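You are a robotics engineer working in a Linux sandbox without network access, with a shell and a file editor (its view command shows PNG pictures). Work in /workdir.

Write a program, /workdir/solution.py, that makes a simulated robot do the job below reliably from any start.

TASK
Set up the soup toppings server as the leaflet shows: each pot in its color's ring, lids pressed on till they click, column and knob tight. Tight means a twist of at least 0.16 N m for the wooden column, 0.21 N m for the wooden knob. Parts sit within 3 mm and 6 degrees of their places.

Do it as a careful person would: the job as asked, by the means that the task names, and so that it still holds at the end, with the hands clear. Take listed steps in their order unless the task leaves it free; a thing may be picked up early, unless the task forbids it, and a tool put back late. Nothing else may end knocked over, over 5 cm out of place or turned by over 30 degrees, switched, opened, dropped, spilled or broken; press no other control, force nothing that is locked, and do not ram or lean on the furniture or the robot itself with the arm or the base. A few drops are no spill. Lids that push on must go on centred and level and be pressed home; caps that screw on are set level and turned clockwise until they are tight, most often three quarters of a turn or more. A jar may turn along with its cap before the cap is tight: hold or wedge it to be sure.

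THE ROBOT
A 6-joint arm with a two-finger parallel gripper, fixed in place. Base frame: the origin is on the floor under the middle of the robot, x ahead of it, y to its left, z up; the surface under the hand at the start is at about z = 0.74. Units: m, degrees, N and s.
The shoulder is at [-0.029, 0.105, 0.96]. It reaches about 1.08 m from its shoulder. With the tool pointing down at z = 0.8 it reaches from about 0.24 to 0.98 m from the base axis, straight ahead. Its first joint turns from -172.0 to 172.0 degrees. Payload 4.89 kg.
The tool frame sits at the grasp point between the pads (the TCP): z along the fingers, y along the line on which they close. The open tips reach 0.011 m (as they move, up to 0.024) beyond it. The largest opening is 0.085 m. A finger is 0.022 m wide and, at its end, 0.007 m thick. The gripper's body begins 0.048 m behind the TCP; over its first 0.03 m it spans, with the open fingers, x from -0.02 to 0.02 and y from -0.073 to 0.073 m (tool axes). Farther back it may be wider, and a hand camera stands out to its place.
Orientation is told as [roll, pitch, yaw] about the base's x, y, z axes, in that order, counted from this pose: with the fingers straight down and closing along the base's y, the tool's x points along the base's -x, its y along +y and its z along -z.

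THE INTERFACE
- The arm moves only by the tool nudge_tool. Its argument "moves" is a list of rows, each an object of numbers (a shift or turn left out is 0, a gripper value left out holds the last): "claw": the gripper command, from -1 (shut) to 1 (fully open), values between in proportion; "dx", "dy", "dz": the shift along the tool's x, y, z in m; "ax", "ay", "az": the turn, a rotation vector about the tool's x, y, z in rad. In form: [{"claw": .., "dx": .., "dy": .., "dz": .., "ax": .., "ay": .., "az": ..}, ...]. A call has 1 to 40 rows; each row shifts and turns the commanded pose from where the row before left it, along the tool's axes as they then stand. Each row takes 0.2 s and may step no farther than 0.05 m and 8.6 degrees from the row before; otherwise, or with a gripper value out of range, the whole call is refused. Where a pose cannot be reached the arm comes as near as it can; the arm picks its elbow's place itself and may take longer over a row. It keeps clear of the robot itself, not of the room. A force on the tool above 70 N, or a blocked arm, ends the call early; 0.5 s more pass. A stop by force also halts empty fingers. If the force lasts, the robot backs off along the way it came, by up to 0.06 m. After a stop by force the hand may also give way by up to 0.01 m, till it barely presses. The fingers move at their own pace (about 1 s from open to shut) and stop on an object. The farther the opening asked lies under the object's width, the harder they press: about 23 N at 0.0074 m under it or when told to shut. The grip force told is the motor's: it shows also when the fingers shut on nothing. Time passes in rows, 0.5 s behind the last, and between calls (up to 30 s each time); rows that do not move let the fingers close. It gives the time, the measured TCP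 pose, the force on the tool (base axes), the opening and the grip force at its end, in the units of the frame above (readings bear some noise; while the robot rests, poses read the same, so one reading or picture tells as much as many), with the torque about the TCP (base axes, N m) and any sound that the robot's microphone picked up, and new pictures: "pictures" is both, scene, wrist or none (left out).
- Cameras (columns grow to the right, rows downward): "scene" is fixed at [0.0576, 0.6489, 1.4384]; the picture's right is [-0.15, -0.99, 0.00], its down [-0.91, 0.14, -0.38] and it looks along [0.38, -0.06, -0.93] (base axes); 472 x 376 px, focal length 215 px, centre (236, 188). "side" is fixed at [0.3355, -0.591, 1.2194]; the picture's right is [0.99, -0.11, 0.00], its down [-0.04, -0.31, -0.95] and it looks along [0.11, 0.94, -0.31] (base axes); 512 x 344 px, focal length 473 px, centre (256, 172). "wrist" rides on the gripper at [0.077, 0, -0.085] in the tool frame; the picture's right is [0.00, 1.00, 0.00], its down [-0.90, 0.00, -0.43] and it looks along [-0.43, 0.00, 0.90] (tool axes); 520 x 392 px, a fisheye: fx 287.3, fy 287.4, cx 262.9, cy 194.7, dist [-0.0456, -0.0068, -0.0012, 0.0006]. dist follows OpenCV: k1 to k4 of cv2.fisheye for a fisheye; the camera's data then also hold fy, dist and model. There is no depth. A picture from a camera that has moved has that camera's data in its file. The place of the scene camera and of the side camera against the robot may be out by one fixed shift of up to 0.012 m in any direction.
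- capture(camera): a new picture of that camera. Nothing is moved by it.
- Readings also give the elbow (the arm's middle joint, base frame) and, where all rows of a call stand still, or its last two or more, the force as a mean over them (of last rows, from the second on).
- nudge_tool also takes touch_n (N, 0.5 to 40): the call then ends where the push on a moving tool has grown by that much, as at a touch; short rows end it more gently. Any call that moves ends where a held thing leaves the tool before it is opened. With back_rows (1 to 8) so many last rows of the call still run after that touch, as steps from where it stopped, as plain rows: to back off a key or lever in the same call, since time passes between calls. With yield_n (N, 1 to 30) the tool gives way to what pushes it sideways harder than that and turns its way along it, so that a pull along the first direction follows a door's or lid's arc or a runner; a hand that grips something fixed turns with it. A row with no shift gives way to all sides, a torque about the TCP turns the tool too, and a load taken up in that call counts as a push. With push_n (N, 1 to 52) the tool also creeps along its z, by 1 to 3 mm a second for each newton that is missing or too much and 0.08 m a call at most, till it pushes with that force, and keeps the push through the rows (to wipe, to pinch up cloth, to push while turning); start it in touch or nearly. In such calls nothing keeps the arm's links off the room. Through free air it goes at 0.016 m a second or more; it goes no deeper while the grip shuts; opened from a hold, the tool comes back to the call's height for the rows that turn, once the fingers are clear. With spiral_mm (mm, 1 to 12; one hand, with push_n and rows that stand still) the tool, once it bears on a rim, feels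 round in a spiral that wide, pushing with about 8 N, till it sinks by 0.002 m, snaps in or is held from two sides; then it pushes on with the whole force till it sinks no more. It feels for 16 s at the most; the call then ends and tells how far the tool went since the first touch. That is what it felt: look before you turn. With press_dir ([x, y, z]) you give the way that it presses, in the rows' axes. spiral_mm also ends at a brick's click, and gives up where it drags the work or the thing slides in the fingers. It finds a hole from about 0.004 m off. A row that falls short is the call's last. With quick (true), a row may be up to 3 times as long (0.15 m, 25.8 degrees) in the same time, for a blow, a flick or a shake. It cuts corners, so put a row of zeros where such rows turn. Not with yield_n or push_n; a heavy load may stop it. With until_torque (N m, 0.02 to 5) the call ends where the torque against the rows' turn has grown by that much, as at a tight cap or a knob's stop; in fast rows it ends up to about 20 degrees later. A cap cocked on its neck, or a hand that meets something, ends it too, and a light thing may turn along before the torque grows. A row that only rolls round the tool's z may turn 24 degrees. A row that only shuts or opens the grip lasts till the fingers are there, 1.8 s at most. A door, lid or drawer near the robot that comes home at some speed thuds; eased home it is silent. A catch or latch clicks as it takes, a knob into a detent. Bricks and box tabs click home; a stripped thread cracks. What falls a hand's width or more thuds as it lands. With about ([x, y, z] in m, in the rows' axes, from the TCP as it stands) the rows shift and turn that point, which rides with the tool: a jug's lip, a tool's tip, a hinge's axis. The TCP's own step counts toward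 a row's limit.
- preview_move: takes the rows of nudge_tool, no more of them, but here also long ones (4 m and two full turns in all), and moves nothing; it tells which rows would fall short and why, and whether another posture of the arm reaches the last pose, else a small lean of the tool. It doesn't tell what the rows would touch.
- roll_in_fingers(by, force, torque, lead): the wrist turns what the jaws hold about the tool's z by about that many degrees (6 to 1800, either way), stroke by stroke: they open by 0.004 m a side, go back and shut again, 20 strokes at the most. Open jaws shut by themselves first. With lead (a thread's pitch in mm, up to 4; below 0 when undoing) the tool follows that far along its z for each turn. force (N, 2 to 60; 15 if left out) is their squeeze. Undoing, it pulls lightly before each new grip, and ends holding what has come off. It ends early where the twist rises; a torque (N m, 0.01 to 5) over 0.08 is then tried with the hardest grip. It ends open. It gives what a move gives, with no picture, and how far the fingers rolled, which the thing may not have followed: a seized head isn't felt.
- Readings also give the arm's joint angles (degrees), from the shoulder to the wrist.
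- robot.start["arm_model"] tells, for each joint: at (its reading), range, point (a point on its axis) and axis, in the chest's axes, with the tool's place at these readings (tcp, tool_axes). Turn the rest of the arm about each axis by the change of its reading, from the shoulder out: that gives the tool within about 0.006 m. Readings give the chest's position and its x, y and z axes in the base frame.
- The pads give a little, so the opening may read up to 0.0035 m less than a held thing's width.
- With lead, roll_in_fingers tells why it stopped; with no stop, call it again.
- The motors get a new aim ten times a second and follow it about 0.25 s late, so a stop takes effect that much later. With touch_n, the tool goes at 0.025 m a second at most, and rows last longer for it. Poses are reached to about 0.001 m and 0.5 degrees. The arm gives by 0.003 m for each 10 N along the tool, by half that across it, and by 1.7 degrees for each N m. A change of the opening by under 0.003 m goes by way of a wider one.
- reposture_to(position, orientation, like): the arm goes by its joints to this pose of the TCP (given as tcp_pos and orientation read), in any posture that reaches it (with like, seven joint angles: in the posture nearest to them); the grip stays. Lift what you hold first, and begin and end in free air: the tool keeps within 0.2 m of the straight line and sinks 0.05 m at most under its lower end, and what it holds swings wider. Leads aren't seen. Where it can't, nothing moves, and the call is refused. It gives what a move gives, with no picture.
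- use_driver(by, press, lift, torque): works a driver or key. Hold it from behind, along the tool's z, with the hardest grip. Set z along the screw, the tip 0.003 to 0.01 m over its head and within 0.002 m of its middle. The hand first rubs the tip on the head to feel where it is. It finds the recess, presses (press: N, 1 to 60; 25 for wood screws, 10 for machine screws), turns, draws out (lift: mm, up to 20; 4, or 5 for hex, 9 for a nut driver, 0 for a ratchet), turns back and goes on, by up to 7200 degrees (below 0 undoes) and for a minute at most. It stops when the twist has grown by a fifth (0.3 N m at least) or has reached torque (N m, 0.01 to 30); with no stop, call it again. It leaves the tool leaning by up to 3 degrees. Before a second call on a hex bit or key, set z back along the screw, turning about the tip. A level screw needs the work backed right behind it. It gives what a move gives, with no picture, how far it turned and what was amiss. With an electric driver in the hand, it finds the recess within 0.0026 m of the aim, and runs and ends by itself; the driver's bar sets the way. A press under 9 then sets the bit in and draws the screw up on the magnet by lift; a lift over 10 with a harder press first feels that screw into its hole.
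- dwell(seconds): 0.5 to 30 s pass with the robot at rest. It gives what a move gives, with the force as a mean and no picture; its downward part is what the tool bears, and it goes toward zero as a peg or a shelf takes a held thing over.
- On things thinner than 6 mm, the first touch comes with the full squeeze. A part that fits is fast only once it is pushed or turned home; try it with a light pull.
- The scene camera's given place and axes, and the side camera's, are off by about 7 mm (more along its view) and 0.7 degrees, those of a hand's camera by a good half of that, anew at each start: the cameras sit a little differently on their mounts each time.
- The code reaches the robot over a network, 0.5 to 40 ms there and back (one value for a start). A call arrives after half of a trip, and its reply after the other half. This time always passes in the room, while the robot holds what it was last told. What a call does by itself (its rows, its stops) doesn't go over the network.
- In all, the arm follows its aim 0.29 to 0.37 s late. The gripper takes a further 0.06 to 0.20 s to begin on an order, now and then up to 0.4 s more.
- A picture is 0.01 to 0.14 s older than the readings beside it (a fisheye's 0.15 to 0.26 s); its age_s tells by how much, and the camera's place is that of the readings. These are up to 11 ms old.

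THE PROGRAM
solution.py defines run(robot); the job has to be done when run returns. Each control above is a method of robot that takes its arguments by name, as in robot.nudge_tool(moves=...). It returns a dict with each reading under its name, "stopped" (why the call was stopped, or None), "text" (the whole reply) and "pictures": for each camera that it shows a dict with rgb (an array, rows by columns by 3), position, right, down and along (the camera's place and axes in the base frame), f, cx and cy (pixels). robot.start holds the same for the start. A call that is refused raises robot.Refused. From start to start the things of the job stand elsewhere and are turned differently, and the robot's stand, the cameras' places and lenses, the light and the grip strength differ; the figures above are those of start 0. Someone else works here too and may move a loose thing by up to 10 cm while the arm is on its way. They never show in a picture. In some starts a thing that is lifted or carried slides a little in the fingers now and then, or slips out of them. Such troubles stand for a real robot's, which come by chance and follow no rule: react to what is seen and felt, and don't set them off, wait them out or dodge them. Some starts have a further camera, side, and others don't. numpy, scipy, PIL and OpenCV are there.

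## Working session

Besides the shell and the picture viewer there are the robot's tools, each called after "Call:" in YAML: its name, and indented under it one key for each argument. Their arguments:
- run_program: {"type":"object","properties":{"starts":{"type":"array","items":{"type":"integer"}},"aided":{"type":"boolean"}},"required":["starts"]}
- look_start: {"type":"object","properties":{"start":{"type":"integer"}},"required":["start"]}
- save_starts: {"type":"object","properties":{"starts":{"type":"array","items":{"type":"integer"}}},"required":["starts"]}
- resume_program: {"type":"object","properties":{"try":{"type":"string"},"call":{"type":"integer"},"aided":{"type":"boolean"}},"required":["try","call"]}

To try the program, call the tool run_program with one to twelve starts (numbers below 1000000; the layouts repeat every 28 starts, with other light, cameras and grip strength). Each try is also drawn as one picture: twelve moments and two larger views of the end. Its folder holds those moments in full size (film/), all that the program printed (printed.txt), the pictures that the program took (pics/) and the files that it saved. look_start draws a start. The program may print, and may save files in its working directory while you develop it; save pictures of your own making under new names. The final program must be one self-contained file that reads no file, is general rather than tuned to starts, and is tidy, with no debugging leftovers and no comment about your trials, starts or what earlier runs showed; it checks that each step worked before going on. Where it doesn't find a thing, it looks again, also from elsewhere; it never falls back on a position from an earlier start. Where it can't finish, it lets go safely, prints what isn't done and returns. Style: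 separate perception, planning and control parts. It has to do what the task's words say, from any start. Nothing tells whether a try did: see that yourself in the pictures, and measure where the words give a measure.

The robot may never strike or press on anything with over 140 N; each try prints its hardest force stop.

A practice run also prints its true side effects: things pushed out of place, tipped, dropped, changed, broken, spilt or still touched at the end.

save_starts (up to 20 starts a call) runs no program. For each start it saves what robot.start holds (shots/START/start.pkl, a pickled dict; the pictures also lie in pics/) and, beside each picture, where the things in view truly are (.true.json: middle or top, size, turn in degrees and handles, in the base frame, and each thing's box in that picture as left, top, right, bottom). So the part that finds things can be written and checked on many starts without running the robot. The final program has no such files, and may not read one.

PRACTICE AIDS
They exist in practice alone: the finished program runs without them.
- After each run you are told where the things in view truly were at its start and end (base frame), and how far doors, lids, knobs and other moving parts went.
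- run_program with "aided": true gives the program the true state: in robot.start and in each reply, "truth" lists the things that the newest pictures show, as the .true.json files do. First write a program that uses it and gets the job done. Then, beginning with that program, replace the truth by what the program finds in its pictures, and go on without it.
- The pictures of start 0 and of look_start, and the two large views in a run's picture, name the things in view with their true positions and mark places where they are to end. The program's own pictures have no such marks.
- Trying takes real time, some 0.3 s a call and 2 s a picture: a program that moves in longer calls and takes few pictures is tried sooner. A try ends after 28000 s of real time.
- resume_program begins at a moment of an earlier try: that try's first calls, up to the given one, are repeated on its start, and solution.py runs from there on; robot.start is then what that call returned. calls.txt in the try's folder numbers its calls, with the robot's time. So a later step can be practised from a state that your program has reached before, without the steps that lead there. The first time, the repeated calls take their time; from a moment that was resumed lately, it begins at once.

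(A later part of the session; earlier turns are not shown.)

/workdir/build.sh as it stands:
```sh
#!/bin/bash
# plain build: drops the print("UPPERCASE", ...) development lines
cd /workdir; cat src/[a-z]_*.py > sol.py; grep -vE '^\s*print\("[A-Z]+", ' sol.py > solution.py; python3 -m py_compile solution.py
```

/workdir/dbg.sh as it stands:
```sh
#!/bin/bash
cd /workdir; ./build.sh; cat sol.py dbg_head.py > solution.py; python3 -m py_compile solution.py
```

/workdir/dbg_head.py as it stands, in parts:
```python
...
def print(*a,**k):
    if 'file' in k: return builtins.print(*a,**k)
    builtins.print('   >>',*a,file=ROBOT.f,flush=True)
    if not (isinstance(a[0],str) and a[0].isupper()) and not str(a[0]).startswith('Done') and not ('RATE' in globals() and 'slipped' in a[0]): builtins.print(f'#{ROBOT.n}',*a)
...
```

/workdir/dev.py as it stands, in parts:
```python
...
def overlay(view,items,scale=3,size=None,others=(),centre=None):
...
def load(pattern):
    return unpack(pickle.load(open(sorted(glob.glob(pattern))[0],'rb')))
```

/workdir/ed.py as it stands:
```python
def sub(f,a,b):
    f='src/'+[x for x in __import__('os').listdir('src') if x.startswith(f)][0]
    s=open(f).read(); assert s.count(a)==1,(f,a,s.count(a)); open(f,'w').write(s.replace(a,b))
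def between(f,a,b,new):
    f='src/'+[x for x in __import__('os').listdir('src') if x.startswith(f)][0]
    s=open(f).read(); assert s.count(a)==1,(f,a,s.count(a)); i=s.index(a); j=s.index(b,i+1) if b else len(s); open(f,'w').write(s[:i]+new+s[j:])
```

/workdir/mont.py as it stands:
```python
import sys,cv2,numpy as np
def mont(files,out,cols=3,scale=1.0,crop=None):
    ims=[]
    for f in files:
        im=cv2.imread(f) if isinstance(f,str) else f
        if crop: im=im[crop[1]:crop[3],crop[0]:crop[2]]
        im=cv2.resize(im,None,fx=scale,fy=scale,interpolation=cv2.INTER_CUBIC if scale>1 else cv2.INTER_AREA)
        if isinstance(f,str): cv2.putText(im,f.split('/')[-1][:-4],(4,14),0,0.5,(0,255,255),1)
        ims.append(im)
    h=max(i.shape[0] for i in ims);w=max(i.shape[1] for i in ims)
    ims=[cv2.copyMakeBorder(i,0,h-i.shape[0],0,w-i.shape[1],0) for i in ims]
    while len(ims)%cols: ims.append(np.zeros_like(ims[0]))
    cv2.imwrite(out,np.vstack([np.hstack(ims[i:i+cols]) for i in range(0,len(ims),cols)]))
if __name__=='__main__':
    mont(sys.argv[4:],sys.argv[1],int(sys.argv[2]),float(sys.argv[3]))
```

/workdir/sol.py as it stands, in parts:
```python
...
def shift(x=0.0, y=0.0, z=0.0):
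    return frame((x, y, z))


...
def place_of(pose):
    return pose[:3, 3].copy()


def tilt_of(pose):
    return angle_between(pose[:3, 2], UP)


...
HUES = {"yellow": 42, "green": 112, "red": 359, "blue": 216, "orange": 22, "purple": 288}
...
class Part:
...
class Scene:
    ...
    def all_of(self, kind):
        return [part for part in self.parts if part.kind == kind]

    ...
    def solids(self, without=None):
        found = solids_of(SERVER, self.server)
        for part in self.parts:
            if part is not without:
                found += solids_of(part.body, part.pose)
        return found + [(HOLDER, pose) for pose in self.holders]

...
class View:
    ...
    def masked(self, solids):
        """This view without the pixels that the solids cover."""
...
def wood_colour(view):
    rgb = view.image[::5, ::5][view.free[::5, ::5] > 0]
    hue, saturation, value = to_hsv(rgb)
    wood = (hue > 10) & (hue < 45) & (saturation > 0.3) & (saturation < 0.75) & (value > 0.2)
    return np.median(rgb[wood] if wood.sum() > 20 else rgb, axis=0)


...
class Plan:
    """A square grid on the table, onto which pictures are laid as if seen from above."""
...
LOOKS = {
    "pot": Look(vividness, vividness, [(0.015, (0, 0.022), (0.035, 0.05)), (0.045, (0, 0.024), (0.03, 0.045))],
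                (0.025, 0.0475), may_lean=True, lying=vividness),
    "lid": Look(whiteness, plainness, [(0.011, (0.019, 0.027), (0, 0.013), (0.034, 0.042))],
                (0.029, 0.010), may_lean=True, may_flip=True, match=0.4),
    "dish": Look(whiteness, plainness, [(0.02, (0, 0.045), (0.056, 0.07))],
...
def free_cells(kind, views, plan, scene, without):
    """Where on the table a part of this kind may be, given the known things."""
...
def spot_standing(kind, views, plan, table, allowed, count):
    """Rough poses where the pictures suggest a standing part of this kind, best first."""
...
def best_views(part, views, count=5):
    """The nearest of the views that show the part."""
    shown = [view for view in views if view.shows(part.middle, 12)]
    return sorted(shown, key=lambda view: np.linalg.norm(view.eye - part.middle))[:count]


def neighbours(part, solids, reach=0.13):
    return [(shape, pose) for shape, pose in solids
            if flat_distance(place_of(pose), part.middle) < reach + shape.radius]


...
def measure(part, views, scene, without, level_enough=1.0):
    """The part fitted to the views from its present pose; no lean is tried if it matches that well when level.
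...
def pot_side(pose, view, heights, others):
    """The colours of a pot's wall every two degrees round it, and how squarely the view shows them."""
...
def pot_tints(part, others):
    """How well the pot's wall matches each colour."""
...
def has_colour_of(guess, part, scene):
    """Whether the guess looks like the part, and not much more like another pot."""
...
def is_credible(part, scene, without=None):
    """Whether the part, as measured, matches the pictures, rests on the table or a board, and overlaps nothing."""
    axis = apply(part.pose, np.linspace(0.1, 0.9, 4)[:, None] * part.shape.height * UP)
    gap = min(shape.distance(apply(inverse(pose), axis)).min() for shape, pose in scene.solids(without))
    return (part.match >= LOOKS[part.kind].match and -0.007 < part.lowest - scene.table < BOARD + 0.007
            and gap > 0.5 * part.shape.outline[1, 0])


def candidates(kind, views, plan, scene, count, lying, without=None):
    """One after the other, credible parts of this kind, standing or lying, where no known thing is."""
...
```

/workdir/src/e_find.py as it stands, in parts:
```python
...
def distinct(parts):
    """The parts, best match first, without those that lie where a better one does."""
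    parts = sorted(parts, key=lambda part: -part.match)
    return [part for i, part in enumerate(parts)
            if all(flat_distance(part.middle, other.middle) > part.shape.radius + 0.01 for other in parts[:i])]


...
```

```bash
cd /workdir; sed -n 420,740p src/e_find.py
```

```text
        if unit(view.eye - points.mean(axis=0)) @ pose[:3, 2] > 0.25 and view.shows(points).all() and not hidden:
            levels = np.log(view.sample(view.project(points)).mean(axis=1) + 20).reshape(len(ticks), -1)
            found.append(np.mean([np.abs(np.diff(levels, 2, axis=axis)).mean() for axis in (0, 1)]))
    return np.mean(found) if found else ROUGH


def is_at_rest(part, scene, without):
    """Whether the part, as measured, touches the table, a board or a known thing, and overlaps nothing."""
    def gaps(rise):
        return scene.distance(apply(raised(part.pose, rise), part.shape.skin(0.003)), without)

    height = part.lowest - scene.table
    return (height > -0.007 and (height < BOARD + 0.007 or gaps(0).min() < 0.005)
            and min(np.mean(gaps(rise) == 0) for rise in (0, 0.003)) < 0.08)


def measure(part, views, scene, without, level_enough=1.0):
    """The part fitted to the views from its present pose; no lean is tried if it matches that well when level.

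    without is the scene's own record of the part, if it has one.
    """
    others, fits = scene.solids(without), []
    either_way = part.perched or (part.strayed and LOOKS[part.kind].may_flip and not part.lying)
    for start in (part.pose, part.pose @ part.shape.overturned)[:1 + either_way]:
        guess = dataclasses.replace(part, pose=start, views=views)
        if part.perched:
            guess.pose, guess.match = measure_perched(guess, views, others)
        elif part.lying:
            guess.pose, guess.match = measure_lying(guess, views, others)
        else:
            guess.pose, guess.match = measure_standing(guess, views, others, level_enough)
        fits.append(guess)
    best = max(fits, key=lambda fit: fit.match + 0.02 * fit.pose[2, 2] + 0.2 * is_at_rest(fit, scene, without))
    if part.strayed and part.kind == "pot":
        # Toppings show at a pot's open end, while its bottom is plain.
        ends = best.pose, best.pose @ part.shape.overturned
        best.pose = max(ends, key=lambda pose: roughness(pose, views, neighbours(part, others)))
    return best


def pot_side(pose, view, heights, others):
    """The colours of a pot's wall every two degrees round it, and how squarely the view shows them."""
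    points = apply(pose, np.array([circle(0.0252, height, 180) for height in heights]))
    facing = np.sum(unit(view.eye - points) * (circle(1.0, 0, 180) @ pose[:3, :3].T), axis=2)
    weight = ramp(facing, 0.15, 0.8) * view.shows(points)
    for shape, where in others:
        back = inverse(where)
        weight[weight > 0] *= ~shape.hides(apply(back, points[weight > 0]), apply(back, view.eye))
    return view.sample(view.project(points)), weight.min(axis=0) / np.linalg.norm(view.eye - place_of(pose))


def pot_tints(part, others):
    """How well the pot's wall matches each colour."""
    total, count = np.zeros(len(HUES)), 1e-6
    for view in part.views:
        rgb, weight = pot_side(part.pose, view, (0.008, 0.011, 0.039, 0.042), neighbours(part, others))
        total += [np.sum(tint(rgb, colour).mean(axis=0) * weight) for colour in HUES]
        count += weight.sum()
    return total / count


def has_colour_of(guess, part, scene):
    """Whether the guess looks like the part, and not much more like another pot."""
    if part.kind != "pot":
        return True
    tints = pot_tints(guess, scene.solids(part))
    apart = {pot: np.linalg.norm(tints - pot.tints) for pot in scene.all_of("pot")}
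    return tints[list(HUES).index(part.colour)] > 0.05 and apart[part] < max(2 * min(apart.values()), 0.3)


def read_label(part, views, others):
    """The pot's pose turned so that the label lies on its -y, and whether the views settle that."""
    total, weight, options = np.zeros(180), np.zeros(180), fit_options(part, others)
    for view in views:
        pose = fit_edges(part.body, part.pose, [view], (0.001, 0.001, 0, 0, 0, 0), (1.5, 0.8), **options)
        rgb, w = pot_side(pose, view, (0.020, 0.023, 0.026, 0.029, 0.038, 0.041), neighbours(part, others))
        band, wall = chroma(rgb[:4].mean(axis=0)), chroma(rgb[4:].mean(axis=0))
        paper = ramp(np.linalg.norm(band - wall, axis=1) / np.maximum(np.linalg.norm(wall, axis=1), 0.3), 0.25, 0.7)
        total, weight = total + paper * w ** 2, weight + w ** 2
    yaws = np.arange(0, 360, 0.5)
    label = ramp(np.abs(wrap(np.arange(0, 360, 2) - yaws[:, None] + 90)), LABEL_ARC / 2 + 3, LABEL_ARC / 2 - 3)
    misfit = np.sum(weight * (label - total / np.maximum(weight, 1e-9)) ** 2, axis=1)
    yaw = np.degrees(np.angle(np.sum(np.exp(1j * np.radians(yaws) - (misfit - misfit.min()) / 0.5))))
    margin = misfit[np.abs(wrap(yaws - yaw)) > 9].min() - misfit.min()
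    return part.pose @ turn("z", yaw), float(margin)


def is_credible(part, scene, without=None):
    """Whether the part, as measured, matches the pictures, rests on the table or a board, and overlaps nothing."""
    axis = apply(part.pose, np.linspace(0.1, 0.9, 4)[:, None] * part.shape.height * UP)
    gap = min(shape.distance(apply(inverse(pose), axis)).min() for shape, pose in scene.solids(without))
    return (part.match >= LOOKS[part.kind].match and -0.007 < part.lowest - scene.table < BOARD + 0.007
            and gap > 0.5 * part.shape.outline[1, 0])


def candidates(kind, views, plan, scene, count, lying, without=None):
    """One after the other, credible parts of this kind, standing or lying, where no known thing is."""
    others, spot = scene.solids(without), spot_lying if lying else spot_standing
    allowed = free_cells(kind, views, plan, scene, without)
    for pose in spot(kind, [view.masked(others) for view in views], plan, scene.table, allowed, count):
        part = Part(kind, pose, in_holder=kind == "spoon" and not lying, strayed=without is not None)
        shown = best_views(part, views)
        if len(shown) > 1:
            part = measure(part, shown, scene, without, LOOKS[kind].match + 0.08)
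            if is_credible(part, scene, without):
                part.pose = moved(part.pose, max(scene.table - part.lowest, 0) * UP)
                yield part


def distinct(parts):
    """The parts, best match first, without those that lie where a better one does."""
    parts = sorted(parts, key=lambda part: -part.match)
    return [part for i, part in enumerate(parts)
            if all(flat_distance(part.middle, other.middle) > part.shape.radius + 0.01 for other in parts[:i])]


def detect(kind, views, plan, scene, count):
    """Up to count more parts of this kind, best first; those that stand are sought first."""
    found = []
    for lying in (False, True)[:1 + bool(LOOKS[kind].lying)]:
        for part in candidates(kind, views, plan, scene, count + (3 if lying else 15), lying):
            found = distinct(found + [part])
            if len(found) >= count and found[count - 1].match > LOOKS[kind].match + 0.05:
                return found[:count]
    return found[:count]


def whereabouts(part, views, plan, scene):
    """The part as it may now stand or lie, the likeliest guess first."""
    found = [guess for lying in (False, True)[:1 + bool(LOOKS[part.kind].lying)]
             for guess in candidates(part.kind, views, plan, scene, 4 if lying else 6, lying, part)]
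    return [guess for guess in distinct(found) if has_colour_of(guess, part, scene)]


def name_colours(scene):
    """Gives each pot its own colour, so that they match best as a whole."""
    pots = scene.all_of("pot")
    for pot in pots:
        pot.tints = pot_tints(pot, scene.solids(pot))
    costs = -np.log(np.reshape([pot.tints for pot in pots], (-1, len(HUES))) + 0.01)
    for row, column in zip(*linear_sum_assignment(costs)):
        pots[row].colour = list(HUES)[column]


BOWL_MATCH = 0.38    # the least share of a bowl's outline that must lie on edges


def read_bowl(part, views, play):
    """The spoon's pose, turned about its handle and shifted by up to play to fit its bowl, and how well that fits."""
    ticks = np.linspace(-play, play, 1 + 2 * min(round(play / 0.0003), 9))
    shifts = np.array([(x, y, 0) for x in ticks for y in ticks if np.hypot(x, y) <= play + 1e-6])
    views = [view for view in views if view.shows(apply(part.pose, BOWL.centre), 30)]

    def support(pose):
        total = np.zeros(len(shifts))
        for view in views:
            points, tangents, _ = BOWL.edges(apply(inverse(pose), view.eye), 0.00195)
            probe = EdgeProbe(view, apply(pose, points), tangents @ pose[:3, :3].T, 4 + round(4000 * play), 6.0)
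            total += probe.support(shifts @ probe.gain.T, 1.0) / len(points) / len(views)
        return total

    poses = [part.pose @ turn("z", yaw) for yaw in range(0, 360, 2)]
    scores = np.array([support(pose) for pose in poses])
    best = np.argmax(sum(np.roll(scores.max(axis=1), k) for k in range(-2, 3)))
    return moved(poses[best], shifts[np.argmax(scores[best])]), float(scores[best].max())


def measure_fallen_spoon(spoon, views, scene):
    """The pose of a spoon that does not stand, fitted to its handle and its bowl, and how well the bowl fits."""
    body, options = body_of(spoon.shape) + body_of(BOWL), fit_options(spoon, scene.solids(spoon))
    pose, match = read_bowl(spoon, views, play=0.004)
    shown, whole = (sum(len(visible_edges(body_of(BOWL), pose, view, others)[0]) for view in views)
                    for others in (options["others"], ()))
    match *= min(whole / max(shown, 1), 2.2)
    pose = fit_edges(body, pose, views, (0.002, 0.002, 0.003, 4, 4, 4), (2, 1.2, 0.8),
                     prior=spoon.pose @ turn("z", yaw_of(inverse(spoon.pose) @ pose)), **options)
    middle, axis = apply(pose, spoon.shape.height / 2 * UP), pose[:3, 2]
    afloat = wrap(middle[2] - scene.table - spoon.shape.outline[1, 0], BOARD)
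    # Shiny metal tells its slant badly, but its height tells whether it lies flat.
    if lean_of(pose) > 84 and abs(afloat) < 0.0024 and middle[2] < scene.table + 2 * BOARD:
        flat = frame(middle - afloat * UP, swing(axis, axis * (1, 1, 0)) @ pose[:3, :3])
        pose = fit_edges(body, flat @ shift(z=-spoon.shape.height / 2), views, (0.002, 0.002, 0, 0, 0, 3),
                         (2, 1.2, 0.8), **options)
    level = along(place_of(pose), pose[:3, 2])
    return level @ turn("z", round(yaw_of(inverse(level) @ pose), -1)), match


def match_of(part, views, others):
    return edge_score(part.body, part.pose, views, **fit_options(part, others))


def examine(part, views, scene):
    """The part as close views show it, at or near its known place; None if the last view does not show it there."""
    others = scene.solids(part)
    options = fit_options(part, others)
    pose = slide_search(part.body, part.pose, views, 0.012, step=0.0015, blur=2.0, **options)
    earlier = part.views[:3] if flat_distance(place_of(pose), place_of(part.pose)) < 0.004 else []
    seen = measure(dataclasses.replace(part, pose=pose), views + earlier, scene, part)
    for level in (scene.table, scene.table + BOARD):
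        if lean_of(seen.pose) < 1 and abs(seen.lowest - level) < 0.003:
            rested = moved(seen.pose, (level - seen.lowest) * UP)
            seen.pose = fit_edges(part.body, rested, views, (0.002, 0.002, 0, 0, 0, 0), (2.0, 1.2, 0.8), **options)
    seen.match = match_of(seen, views[-1:], others)
    seen.pose = moved(seen.pose, max(scene.table - seen.lowest, 0) * UP)
    return seen if seen.match > 0.85 * LOOKS[part.kind].match else None


def measure_hold(part, hold, view):
    """The held part's pose in the tool frame; it may have slid down between the pads, or swung round them."""
    views, options = [view.from_tool()], fit_options(part, [])
    down = -view.tool[2, :3] * (1, 0, 1)
    pinch = shift(z=fingertip_reach(view.opening) - 0.008)

    def swung(pivot, sag=0.0):
        return pinch @ turn("x", sag) @ turn("y", pivot) @ inverse(pinch) @ hold

    def best_fit(starts, spread, blurs=(3, 1.8, 1.0, 0.8)):
        poses = [fit_edges(part.body, start, views, spread, blurs, **options) for start in starts]
        return max(((pose, edge_score(part.body, pose, views, **options)) for pose in poses), key=lambda fit: fit[1])

    if part.kind == "dish":
        # It is held by its wall alone, so it may also sag and slide outward.
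        starts = [swung(pivot, sag) for pivot in (0, -10, 10) for sag in (0, -6, 6, -12, 12)]
        pose, match = best_fit(starts, (0.004, 0.004, 0.004, 5, 5, 5), (6, 4, 2.5, 1.5, 1.0, 0.8))
        change = place_of(pose) - place_of(hold)
        print("HOLDS", round(match, 2), np.round(change * 1000, 1))
        if match < 0.35:
            return hold
        return pose if np.linalg.norm(change) > 0.0035 else moved(hold, change / 2)
    unmoved, match = best_fit([hold], (0.0003, 0.0003, 0.0002, 0.3, 0.3, 0))
    starts = [moved(swung(pivot), slid * down)
              for pivot in (0, -6, 6, -12, 12, -20, 20) for slid in np.arange(0, 0.025, 0.002)]
    starts.sort(key=lambda pose: -edge_score(part.body, pose, views, blur=2.5, **options))
    pose, other_match = best_fit(starts[:6], (0.0003, 0.0003, 0.0005, 0.3, 1.0, 0))
    print("HOLDS", round(match, 2), round(other_match, 2), np.round(place_of(unmoved) - place_of(hold), 4) * 1000, np.round(place_of(pose) - place_of(hold), 4) * 1000, round(angle_between(pose[:3, 2], hold[:3, 2]), 1))
    if other_match > match + 0.08:
        return pose
    return moved(hold, 0.5 * (place_of(unmoved) - place_of(hold)) * (1, 0, 0))


def shows_handle(holds):
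    """Whether the hand camera sees the handle of a spoon that is held like this, past its bowl and the fingers."""
    return holds[..., 0, 2] < 0.3


def pinch_height(hold):
    """How far over its foot the fingertips cross the held spoon."""
    return apply(inverse(hold), fingertip_reach(0) * UP)[2]


def sight_foot(hold, views):
    """Points in the tool frame along the line of sight to the held spoon's foot; None if it does not show.

    The handle's edges are those that stay put in the picture while the things behind it shift from view to view.
    """
    camera, radius = views[-1].from_tool(), 0.0039    # the handle tapers a little toward its foot
    edges = np.mean([edge_directions(np.log(view.image + 30), 0.02) for view in views], axis=0)
    edges = cv2.GaussianBlur(edges, (0, 0), 0.7)

    def votes(poses, points, tangents):
        points, tangents = (np.einsum("nij,kj->nki", poses[:, :3, :3], vectors) for vectors in (points, tangents))
        pixels = camera.project(points + poses[:, None, :3, 3])
        x, y = np.moveaxis(unit(camera.project(points + poses[:, None, :3, 3] + 1e-4 * tangents) - pixels), -1, 0)
        straight, diagonal = np.moveaxis(camera.sample(pixels, edges), -1, 0)
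        return np.mean(np.maximum(straight * (y * y - x * x) - diagonal * 2 * x * y, 0), axis=1)

    def sides(poses, low, high):
        points = [(0, side * (radius + 0.01 * z), z) for side in (-1, 1) for z in np.linspace(low, high, 8)]
        return votes(poses, points, [UP] * len(points))

    # The spoon's frame is turned about its handle so that its y lies along the tool's; its -x then faces the camera.
    pinch = frame(apply(hold, pinch_height(hold) * UP), swing(-UP, hold[:3, 2])) @ POINTING_DOWN
    poses = np.array([pinch @ turn("xy", angles) @ shift(z=-pinch_height(hold))
                      for angles in itertools.product(np.arange(-5, 5.1, 0.5), np.arange(-24, 24.1, 0.4))])
    fingertips = camera.project(np.array([0.014, 0, fingertip_reach(0)]))
    poses = poses[camera.project(poses[:, :3, 3])[:, 1] < fingertips[1]]
    arc = np.array([heading(angle) for angle in range(120, 241, 15)])
    scores = (votes(poses, radius * arc, np.cross(UP, arc)) + sides(poses, 0.001, 0.01) + sides(poses, 0.01, 0.035)
              - sides(poses, -0.016, -0.006))
    foot = place_of(poses[np.argmax(scores)])
    print("FOOT", round(scores.max(), 2), round(scores[np.linalg.norm(poses[:, :3, 3] - foot, axis=1) > 0.004].max(), 2), np.round((foot - place_of(hold)) * 1000, 1))
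    if scores.max() < 0.8:
        return None
    return camera.eye + np.arange(0.1, 0.25, 0.0005)[:, None] * unit(foot - camera.eye)


def swung_onto(hold, sight, least, most):
    """The held spoon's pose in the tool frame, swung as little as puts its foot on the line of sight.

    It may have slid down by least to most; that is allowed for, but left out of the pose.
    """
    if sight is None:
        return hold
    pinch = apply(hold, pinch_height(hold) * UP)
    slides = np.linalg.norm(sight - pinch, axis=1) - pinch_height(hold)
    sideways = np.linalg.norm(np.cross(sight - pinch, hold[:3, 2]), axis=1)
    best = np.argmin(sideways + 10 * np.abs(slides - np.clip(slides, least, most)))
    if sideways[best] < 0.0013:
        return hold
    return frame(pinch, swing(hold[:3, 2], pinch - sight[best])) @ moved(hold, -pinch)


def measure_spoon_hold(hold, views):
    """The pose in the tool frame of a spoon that hangs from the fingers, and the line of sight to its foot."""
    farthest = SPOON_SHOULDER
    if views[-1].opening < 1.6 * SHAPES["spoon"].outline[1, 0]:
        # The handle has slid out of the fingers, and they have caught the bowl.
        hold, farthest = hold @ shift(z=min(pinch_height(hold) - SPOON_SHOULDER - 0.006, 0)), BOWL.centre[2]
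    sight = sight_foot(hold, views) if shows_handle(hold) else None
    pinch = pinch_height(hold)
    return swung_onto(hold, sight, min(SPOON_SHOULDER - pinch, 0), farthest - pinch), sight


def measure_seated(part, seat, views, others, rise=0.002):
    """The part's pose as the views show it at its seat, and how well it matches."""
    seated = dataclasses.replace(part, pose=seat)
    pose = fit_edges(part.body, seat, views, (0.002, 0.002, rise, 0, 0, 0), blurs_for(seated, views, 0.003),
                     **fit_options(seated, others))
    return pose, match_of(dataclasses.replace(part, pose=pose), views, others)
```

```bash
cd /workdir; ./pr.sh 031_start7 195 255 170 | head -60; cat pr.sh tr.sh; ls runs/032_start7 runs/033_start7 | head -20
```

```text
200 Dropped blue pot 5/8 r=0.11
200 The blue pot slipped out of the fingers; looking for it.
203 SEATED blue pot [11. -2.9 -2.4] 0.6
205 SEATED blue pot [ 7.6 -2.1 -6.4] 0.26
207 SEATED blue pot [ 6.2 -0.3 -10.7] 0.19
219 WHERE blue pot []
219 PERCH [0.352 0.551 0.796] 90 [0.362 0.55 0.769] 113 0.21 False
219 PERCH [0.358 0.554 0.792] 80 [0.352 0.556 0.774] 44 0.29 False
219 PERCH [0.364 0.554 0.793] 80 [0.363 0.552 0.766] 109 0.21 False
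219 PERCH [0.367 0.56 0.8 ] 60 [0.36 0.558 0.783] 63 0.23 False
219 PERCH [0.358 0.557 0.794] 170 [0.356 0.556 0.785] 7 0.21 True
219 PERCH [0.346 0.563 0.796] 80 [0.35 0.556 0.789] 96 0.17 True
219 PERCH [0.364 0.548 0.796] 90 [0.358 0.555 0.783] 96 0.17 True
219 PERCH [0.352 0.545 0.803] 60 [0.357 0.55 0.783] 68 0.2 True
219 PERCH [0.337 0.563 0.797] 90 [0.344 0.566 0.782] 96 0.17 True
219 PERCH [0.355 0.56 0.796] 90 [0.355 0.551 0.768] 103 0.22 False
219 PERCH [0.361 0.56 0.795] 90 [0.352 0.555 0.77 ] 55 0.26 False
219 PERCH [0.361 0.554 0.792] 80 [0.359 0.556 0.779] 98 0.18 False
219 PERCHES blue pot []
231 WHERE blue pot []
231 PERCH [0.352 0.55 0.797] 90 [0.356 0.555 0.786] 79 0.16 True
231 PERCH [0.349 0.571 0.803] 130 [0.343 0.562 0.804] 38 0.14 True
231 PERCH [0.355 0.559 0.793] 80 [0.352 0.563 0.769] 105 0.19 False
231 PERCH [0.355 0.556 0.793] 20 [0.354 0.553 0.786] 25 0.25 True
231 PERCH [0.346 0.529 0.814] 10 [0.354 0.53 0.831] 8 0.15 False
231 PERCH [0.355 0.565 0.798] 50 [0.356 0.561 0.776] 37 0.21 False
231 PERCH [0.349 0.538 0.797] 90 [0.345 0.539 0.794] 94 0.12 True
231 PERCH [0.361 0.559 0.794] 80 [0.355 0.553 0.783] 67 0.23 False
231 PERCH [0.343 0.556 0.801] 120 [0.348 0.561 0.804] 70 0.12 True
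231 PERCH [0.364 0.562 0.799] 60 [0.359 0.56 0.802] 63 0.12 True
231 PERCH [0.355 0.562 0.796] 90 [0.356 0.56 0.792] 81 0.13 True
231 PERCH [0.346 0.547 0.803] 40 [0.351 0.543 0.791] 36 0.16 True
231 PERCHES blue pot []
251 WHERE blue pot []
251 Gave up: the blue pot is not to be seen
252 GRIP purple pot seat cost 0.2 pitch 0 open 0.064 turn 0
#!/bin/bash
# pr.sh run_start from to [width] : printed lines with call numbers
awk '/^#/{n=substr($1,2)+0} />>/&&n>='$2'&&n<='$3'{print n, $0}' runs/$1/trace.txt | sed 's/np.float[0-9]*//g; s/array//g; s/, dtype=float32//g; s/   >> //; s/  */ /g' | grep -v " LYING\| SERVER\| HOLDS" | cut -c1-${4:-170}
#!/bin/bash
# tr.sh run_start from to : compact trace
awk -v a=$2 -v b=$3 '/^#/{n=substr($1,2)+0} n>=a&&n<=b' runs/$1/trace.txt | sed -E "s/ t[0-9.]+ W[0-9]+ / /; s/[a-z_]+>([a-z_]+>[a-z_]+>[a-z_]+) /\1 /; s/, /,/g; s/\{'([a-z_]+)': ([0-9.]+)\}/\1=\2/; s/stopped in row/row/; s/ +/ /g; s/>move//; s/ r[0-9]+ / /" | cut -c1-${4:-190}
runs/032_start7:
calls.txt
film
film.png
pics
printed.txt
solution.py

runs/033_start7:
calls.txt
film
film.png
pics
prev.pkl
printed.txt
solution.py
```

```bash
cd /workdir; ./build.sh; cat > t_d1.py <<'E'
from dev import *
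import sol
views,scene,idx,centre,tr=load('runs/031_start7/d0219_where_pot.pkl')
part=scene.parts[idx]; print(part.name,centre,place_of(scene.server))
for k,t in tr.items():
    if 'pot' in k and 'lid' not in k: print(k,t['centre'],t.get('size'))
for p in scene.parts: print(p.name,np.round(p.middle,3),p.placed)
plan=Plan(centre,0.28)
others=scene.solids(part)
allowed=free_cells('pot',views,plan,scene,part)
ms=[v.masked(others) for v in views]
for pose in spot_standing('pot',ms,plan,scene.table,allowed,6):
    p=Part('pot',pose,strayed=True); sh=best_views(p,views)
    q=measure(p,sh,scene,part,LOOKS['pot'].match+0.08)
    print(np.round(place_of(pose),3),np.round(q.middle,3),round(tilt_of(q.pose)),round(q.match,2),is_credible(q,scene,part),round(q.lowest,4),has_colour_of(q,part,scene),np.round(pot_tints(q,others),2))
for p in scene.all_of('pot'): print(p.name,np.round(p.tints,2))
E
python3 - < t_d1.py
```

```text
blue pot [0.3221 0.5873] [0.4125 0.5052 0.7617]
cheese pot [0.465, 0.455, 0.786] [0.05, 0.05, 0.048]
chives pot [0.482, 0.527, 0.786] [0.05, 0.05, 0.048]
bacon pot [0.199, 0.424, 0.764] [0.05, 0.05, 0.048]
croutons pot [0.304, 0.612, 0.768] [0.05, 0.05, 0.048]
carrot pot [0.342, 0.891, 0.764] [0.05, 0.05, 0.048]
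onion pot [-0.078, 0.681, 0.764] [0.05, 0.05, 0.048]
blue pot [0.36  0.556 0.763] False
red pot [0.199 0.423 0.763] False
orange pot [0.343 0.892 0.763] False
green pot [0.483 0.526 0.785] True
purple pot [-0.078  0.681  0.763] False
yellow pot [0.466 0.455 0.785] True
lid [0.556 0.078 0.745] False
lid [0.36  0.25  0.745] False
lid [0.686 0.093 0.745] False
lid [0.314 0.337 0.745] False
lid [0.897 0.368 0.745] False
lid [0.559 0.345 0.753] False
dish [0.654 0.456 0.758] False
column [0.7   0.347 0.808] False
spoon [0.339 0.743 0.806] False
spoon [0.219 0.863 0.806] False
spoon [0.279 0.803 0.805] False
knob [0.764 0.349 0.77 ] False
[0.306 0.609 0.744] [0.307 0.61  0.764] 0 0.44 True 0.7399 False [0.08 0.01 0.11 0.01 0.36 0.02]
[0.098 0.329 0.744] [0.097 0.33  0.758] 180 0.11 False 0.7342 False [0.33 0.02 0.07 0.   0.84 0.  ]
[0.496 0.396 0.744] [0.502 0.397 0.763] 180 0.13 False 0.7388 False [0.53 0.03 0.04 0.   0.58 0.  ]
[0.308 0.766 0.744] [0.314 0.765 0.753] 180 0.08 False 0.7288 False [0.67 0.04 0.01 0.   0.29 0.  ]
[0.551 0.664 0.744] [0.551 0.662 0.766] 0 0.13 False 0.7418 False [0.3  0.02 0.04 0.   0.6  0.  ]
blue pot [0.02 0.   0.05 0.13 0.11 0.03]
red pot [0.01 0.   0.7  0.   0.37 0.03]
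orange pot [0.16 0.01 0.14 0.   0.99 0.01]
green pot [0.15 0.34 0.   0.   0.   0.  ]
purple pot [0.   0.   0.24 0.   0.01 0.31]
yellow pot [0.83 0.04 0.01 0.   0.27 0.  ]
```

```bash
cd /workdir; cat >> t_d1.py <<'E'
p=Part('pot',shift(0.306,0.609,0.744),strayed=True); sh=best_views(p,views)
q=measure(p,sh,scene,part,1.0)
print(np.round(q.middle,3),round(tilt_of(q.pose)),round(q.match,2),is_credible(q,scene,part),round(q.lowest,4),has_colour_of(q,part,scene),np.round(pot_tints(q,others),2))
ims=[overlay(v,[(q.body,q.pose)],3,300) for v in views]
cv2.imwrite('v/v1.png',np.vstack([np.hstack(ims[:3]),np.hstack(ims[3:6])]))
for v in views:
    rgb,w=pot_side(q.pose,v,(0.008,0.011,0.039,0.042),neighbours(q,others))
    print([np.round((rgb[i]*w[:,None]).sum(0)/(w.sum()+1e-9)) for i in range(4)],round(w.sum()),wood_colour(v))
E
python3 - < t_d1.py | tail -8
```

```text
yellow pot [0.83 0.04 0.01 0.   0.27 0.  ]
[0.305 0.612 0.767] 11 0.61 True 0.739 False [0.01 0.   0.09 0.01 0.09 0.03]
[array([77., 66., 68.]), array([77., 69., 74.]), array([85., 81., 91.]), array([82., 82., 96.])] 46 [178.2981 127.9025  81.4907]
[array([94., 78., 76.]), array([93., 77., 77.]), array([104.,  90.,  93.]), array([101.,  91.,  99.])] 53 [210.4131 152.5087 101.3619]
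[array([0., 0., 0.]), array([0., 0., 0.]), array([0., 0., 0.]), array([0., 0., 0.])] 0 [185.8206 134.6668  85.596 ]
[array([63., 50., 51.]), array([64., 51., 53.]), array([84., 69., 71.]), array([81., 70., 78.])] 46 [200.7362 146.8122 102.9648]
[array([55., 40., 32.]), array([52., 37., 32.]), array([57., 45., 47.]), array([55., 47., 53.])] 16 [141.0178  98.658   64.0086]
[array([70., 56., 55.]), array([65., 53., 56.]), array([68., 64., 77.]), array([67., 67., 84.])] 10 [144.9244 101.2289  63.9726]
```

View /workdir/v/v1.png

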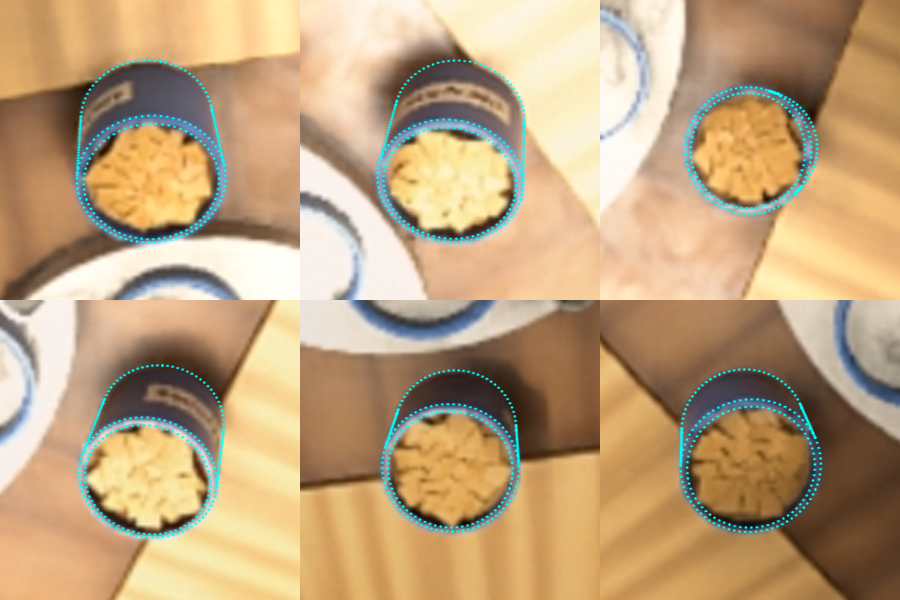

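```bash
cd /workdir; ls runs/*/d*_where_pot.pkl | wc -l; ls runs/*/d*_where_pot.pkl | cut -d/ -f2 | cut -d_ -f1 | uniq -c; cat > t_d2.py <<'E'
from dev import *
import sys,time
from multiprocessing import Pool
N={'yellow':'cheese','green':'chives','red':'bacon','blue':'croutons','orange':'carrot','purple':'onion'}
def one(f):
    try: views,scene,idx,centre,tr=load(f)
    except Exception as e: return []
    part=scene.parts[idx]
    if part.tints is None or len(views)>6 or part.colour not in('blue','purple','green'): return []
    t=tr.get(N[part.colour]+' pot')
    if t is None: return []
    out=[]
    for lying in (False,True):
        for g in candidates('pot',views,Plan(centre,0.28),scene,4 if lying else 6,lying,part):
            ti=pot_tints(g,scene.solids(part)); ap={p:np.linalg.norm(ti-p.tints) for p in scene.all_of('pot')}
            out.append(f"{f[5:-14]} {part.colour} true={np.linalg.norm(g.middle-t['centre'])<0.012} t{tilt_of(g.pose):.0f} m{g.match:.2f} own{ti[list(HUES).index(part.colour)]:.2f}/{part.tints[list(HUES).index(part.colour)]:.2f} ap{ap[part]:.2f}/{min(ap.values()):.2f} ok={has_colour_of(g,part,scene)}")
    return out
fs=sorted(glob.glob('runs/0[23]*/d*_where_pot.pkl'))
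cv2.setNumThreads(1)
with Pool(2) as P:
    for o in P.imap(one,fs):
        for l in o: print(l,flush=True)
E
python3 - <<'E'
from ed import *
sub('e_',"part = measure(part, shown, scene, without, LOOKS[kind].match + 0.08)","part = measure(part, shown, scene, without, 1.0 if without else LOOKS[kind].match + 0.08)")
E
./build.sh; timeout 500 python3 t_d2.py 2>&1 | tail -70
```

```text
141
     17 019
      5 020
     33 021
      4 022
     11 023
      2 025
      1 027
     12 028
     29 030
     27 031
028_start11/d0120 purple true=True t0 m0.56 own0.15/0.15 ap0.09/0.09 ok=True
028_start52/d0186 green true=True t89 m0.54 own0.84/0.35 ap0.54/0.54 ok=True
028_start52/d0204 green true=True t89 m0.56 own0.82/0.35 ap0.52/0.52 ok=True
028_start52/d0229 green true=True t90 m0.53 own0.81/0.35 ap0.51/0.51 ok=True
028_start52/d0255 green true=True t89 m0.56 own0.82/0.35 ap0.52/0.52 ok=True
028_start52/d0280 green true=True t88 m0.56 own0.80/0.35 ap0.51/0.51 ok=True
028_start52/d0305 green true=True t90 m0.51 own0.82/0.35 ap0.52/0.52 ok=True
028_start52/d0330 green true=True t90 m0.51 own0.82/0.35 ap0.52/0.52 ok=True
028_start52/d0355 green true=True t89 m0.56 own0.80/0.35 ap0.51/0.51 ok=True
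028_start52/d0381 green true=True t90 m0.52 own0.81/0.35 ap0.51/0.51 ok=True
028_start6/d0132 green true=True t0 m0.66 own0.56/0.65 ap0.10/0.10 ok=True
030_start1/d0245 green true=True t19 m0.62 own0.58/0.45 ap0.14/0.14 ok=True
030_start1/d0305 purple true=True t10 m0.53 own0.20/0.42 ap0.30/0.30 ok=True
030_start17/d0079 green true=True t16 m0.56 own0.32/0.61 ap0.34/0.34 ok=True
030_start24/d0162 blue true=True t0 m0.61 own0.50/0.67 ap0.17/0.17 ok=True
030_start24/d0212 green true=True t0 m0.63 own0.54/0.46 ap0.10/0.10 ok=True
030_start9/d0060 purple true=True t0 m0.48 own0.08/0.15 ap0.16/0.16 ok=True
030_start9/d0129 blue true=True t0 m0.54 own0.06/0.30 ap0.26/0.26 ok=True
031_start14/d0102 green true=True t0 m0.62 own0.32/0.47 ap0.20/0.20 ok=True
031_start14/d0176 purple true=True t90 m0.53 own0.83/0.25 ap0.67/0.67 ok=True
031_start14/d0218 purple true=True t91 m0.60 own0.78/0.25 ap0.64/0.64 ok=True
031_start20/d0200 blue true=True t180 m0.64 own0.29/0.87 ap0.58/0.50 ok=True
031_start20/d0233 blue true=True t89 m0.65 own0.93/0.87 ap0.07/0.07 ok=True
031_start20/d0272 blue true=True t89 m0.63 own0.92/0.87 ap0.06/0.06 ok=True
031_start7/d0064 green true=True t88 m0.59 own0.75/0.34 ap0.44/0.44 ok=True
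031_start7/d0106 green true=True t89 m0.53 own0.79/0.34 ap0.48/0.48 ok=True
031_start7/d0139 green true=True t89 m0.60 own0.74/0.34 ap0.43/0.43 ok=True
031_start7/d0219 blue true=True t11 m0.61 own0.02/0.13 ap0.12/0.12 ok=False
031_start7/d0231 blue true=True t11 m0.64 own0.05/0.13 ap0.11/0.11 ok=True
031_start7/d0276 purple true=True t0 m0.54 own0.30/0.31 ap0.07/0.07 ok=True
031_start7/d0276 purple true=False t10 m0.62 own0.05/0.31 ap0.34/0.11 ok=False
031_start9/d0141 blue true=True t90 m0.56 own0.86/0.32 ap0.54/0.54 ok=True
031_start9/d0224 green true=True t89 m0.57 own0.80/0.43 ap0.38/0.38 ok=True
031_start9/d0266 green true=True t90 m0.50 own0.84/0.43 ap0.42/0.42 ok=True
LYING [(array([0.059, 0.428], dtype=float32), np.float64(0.23)), (array([0.292, 0.611], dtype=float32), np.float64(0.2)), (array([0.397, 0.573], dtype=float32), np.float64(0.16)), (array([0.294, 0.947], dtype=float32), np.float64(0.16))]
LYING [(array([0.454, 0.715], dtype=float32), np.float64(0.46))]
LYING [(array([0.454, 0.769], dtype=float32), np.float64(0.5)), (array([0.229, 1.044], dtype=float32), np.float64(0.31))]
LYING [(array([0.473, 0.763], dtype=float32), np.float64(0.57)), (array([0.251, 1.048], dtype=float32), np.float64(0.51))]
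LYING [(array([0.454, 0.718], dtype=float32), np.float64(0.47))]
LYING [(array([0.381, 0.566], dtype=float32), np.float64(0.68)), (array([0.111, 0.299], dtype=float32), np.float64(0.56))]
LYING [(array([0.492, 0.664], dtype=float32), np.float64(0.56))]
LYING [(array([0.238, 0.703], dtype=float32), np.float64(0.33)), (array([0.528, 0.977], dtype=float32), np.float64(0.27))]
LYING [(array([0.226, 0.192], dtype=float32), np.float64(0.29))]
LYING [(array([0.253, 0.764], dtype=float32), np.float64(0.27)), (array([0.541, 1.03 ], dtype=float32), np.float64(0.23))]
LYING [(array([0.339, 0.372], dtype=float32), np.float64(0.8))]
LYING [(array([0.337, 0.538], dtype=float32), np.float64(0.67))]
LYING [(array([0.203, 0.566], dtype=float32), np.float64(0.63))]
LYING [(array([-0.067,  0.567], dtype=float32), np.float64(0.75))]
LYING [(array([0.093, 0.316], dtype=float32), np.float64(0.38)), (array([0.296, 0.611], dtype=float32), np.float64(0.21))]
LYING [(array([0.139, 0.271], dtype=float32), np.float64(0.41)), (array([0.186, 0.225], dtype=float32), np.float64(0.27))]
LYING [(array([0.288, 0.577], dtype=float32), np.float64(0.64)), (array([0.356, 0.727], dtype=float32), np.float64(0.48))]
LYING [(array([0.35 , 0.725], dtype=float32), np.float64(0.64))]
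```

```bash
cd /workdir; python3 - <<'E'
from ed import *
between('e_','def has_colour_of','def read_label','''def coloured_like(part, guesses, scene):
    """Those of the guesses that look like the part, and not much more like another pot; the likest first."""
    if part.kind != "pot":
        return guesses
    own, found = list(HUES).index(part.colour), []
    for guess in guesses:
        guess.tints = pot_tints(guess, scene.solids(part))
        apart = {pot: np.linalg.norm(guess.tints - pot.tints) for pot in scene.all_of("pot")}
        # Seen from above, a wall mirrors the wood and may look grey; a clear outline then has to do.
        if (guess.tints[own] > 0.05 or guess.match > 0.45) and apart[part] < max(2 * min(apart.values()), 0.3):
            found.append(guess)
    return sorted(found, key=lambda guess: -guess.match - guess.tints[own])


''')
sub('e_',"return [guess for guess in distinct(found) if has_colour_of(guess, part, scene)]","return coloured_like(part, distinct(found), scene)")
sub('f_',"return [guess for guess in distinct(found) if has_colour_of(guess, part, scene)]","return coloured_like(part, distinct(found), scene)")
E
grep -n "has_colour_of" src/*.py variant.py dbg_head.py; grep -n -A16 "def coloured_like" src/e_find.py | tail -5; ./dbg.sh
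```

```text
493-
494-
495-def read_label(part, views, others):
496-    """The pot's pose turned so that the label lies on its -y, and whether the views settle that."""
497-    total, weight, options = np.zeros(180), np.zeros(180), fit_options(part, others)
```

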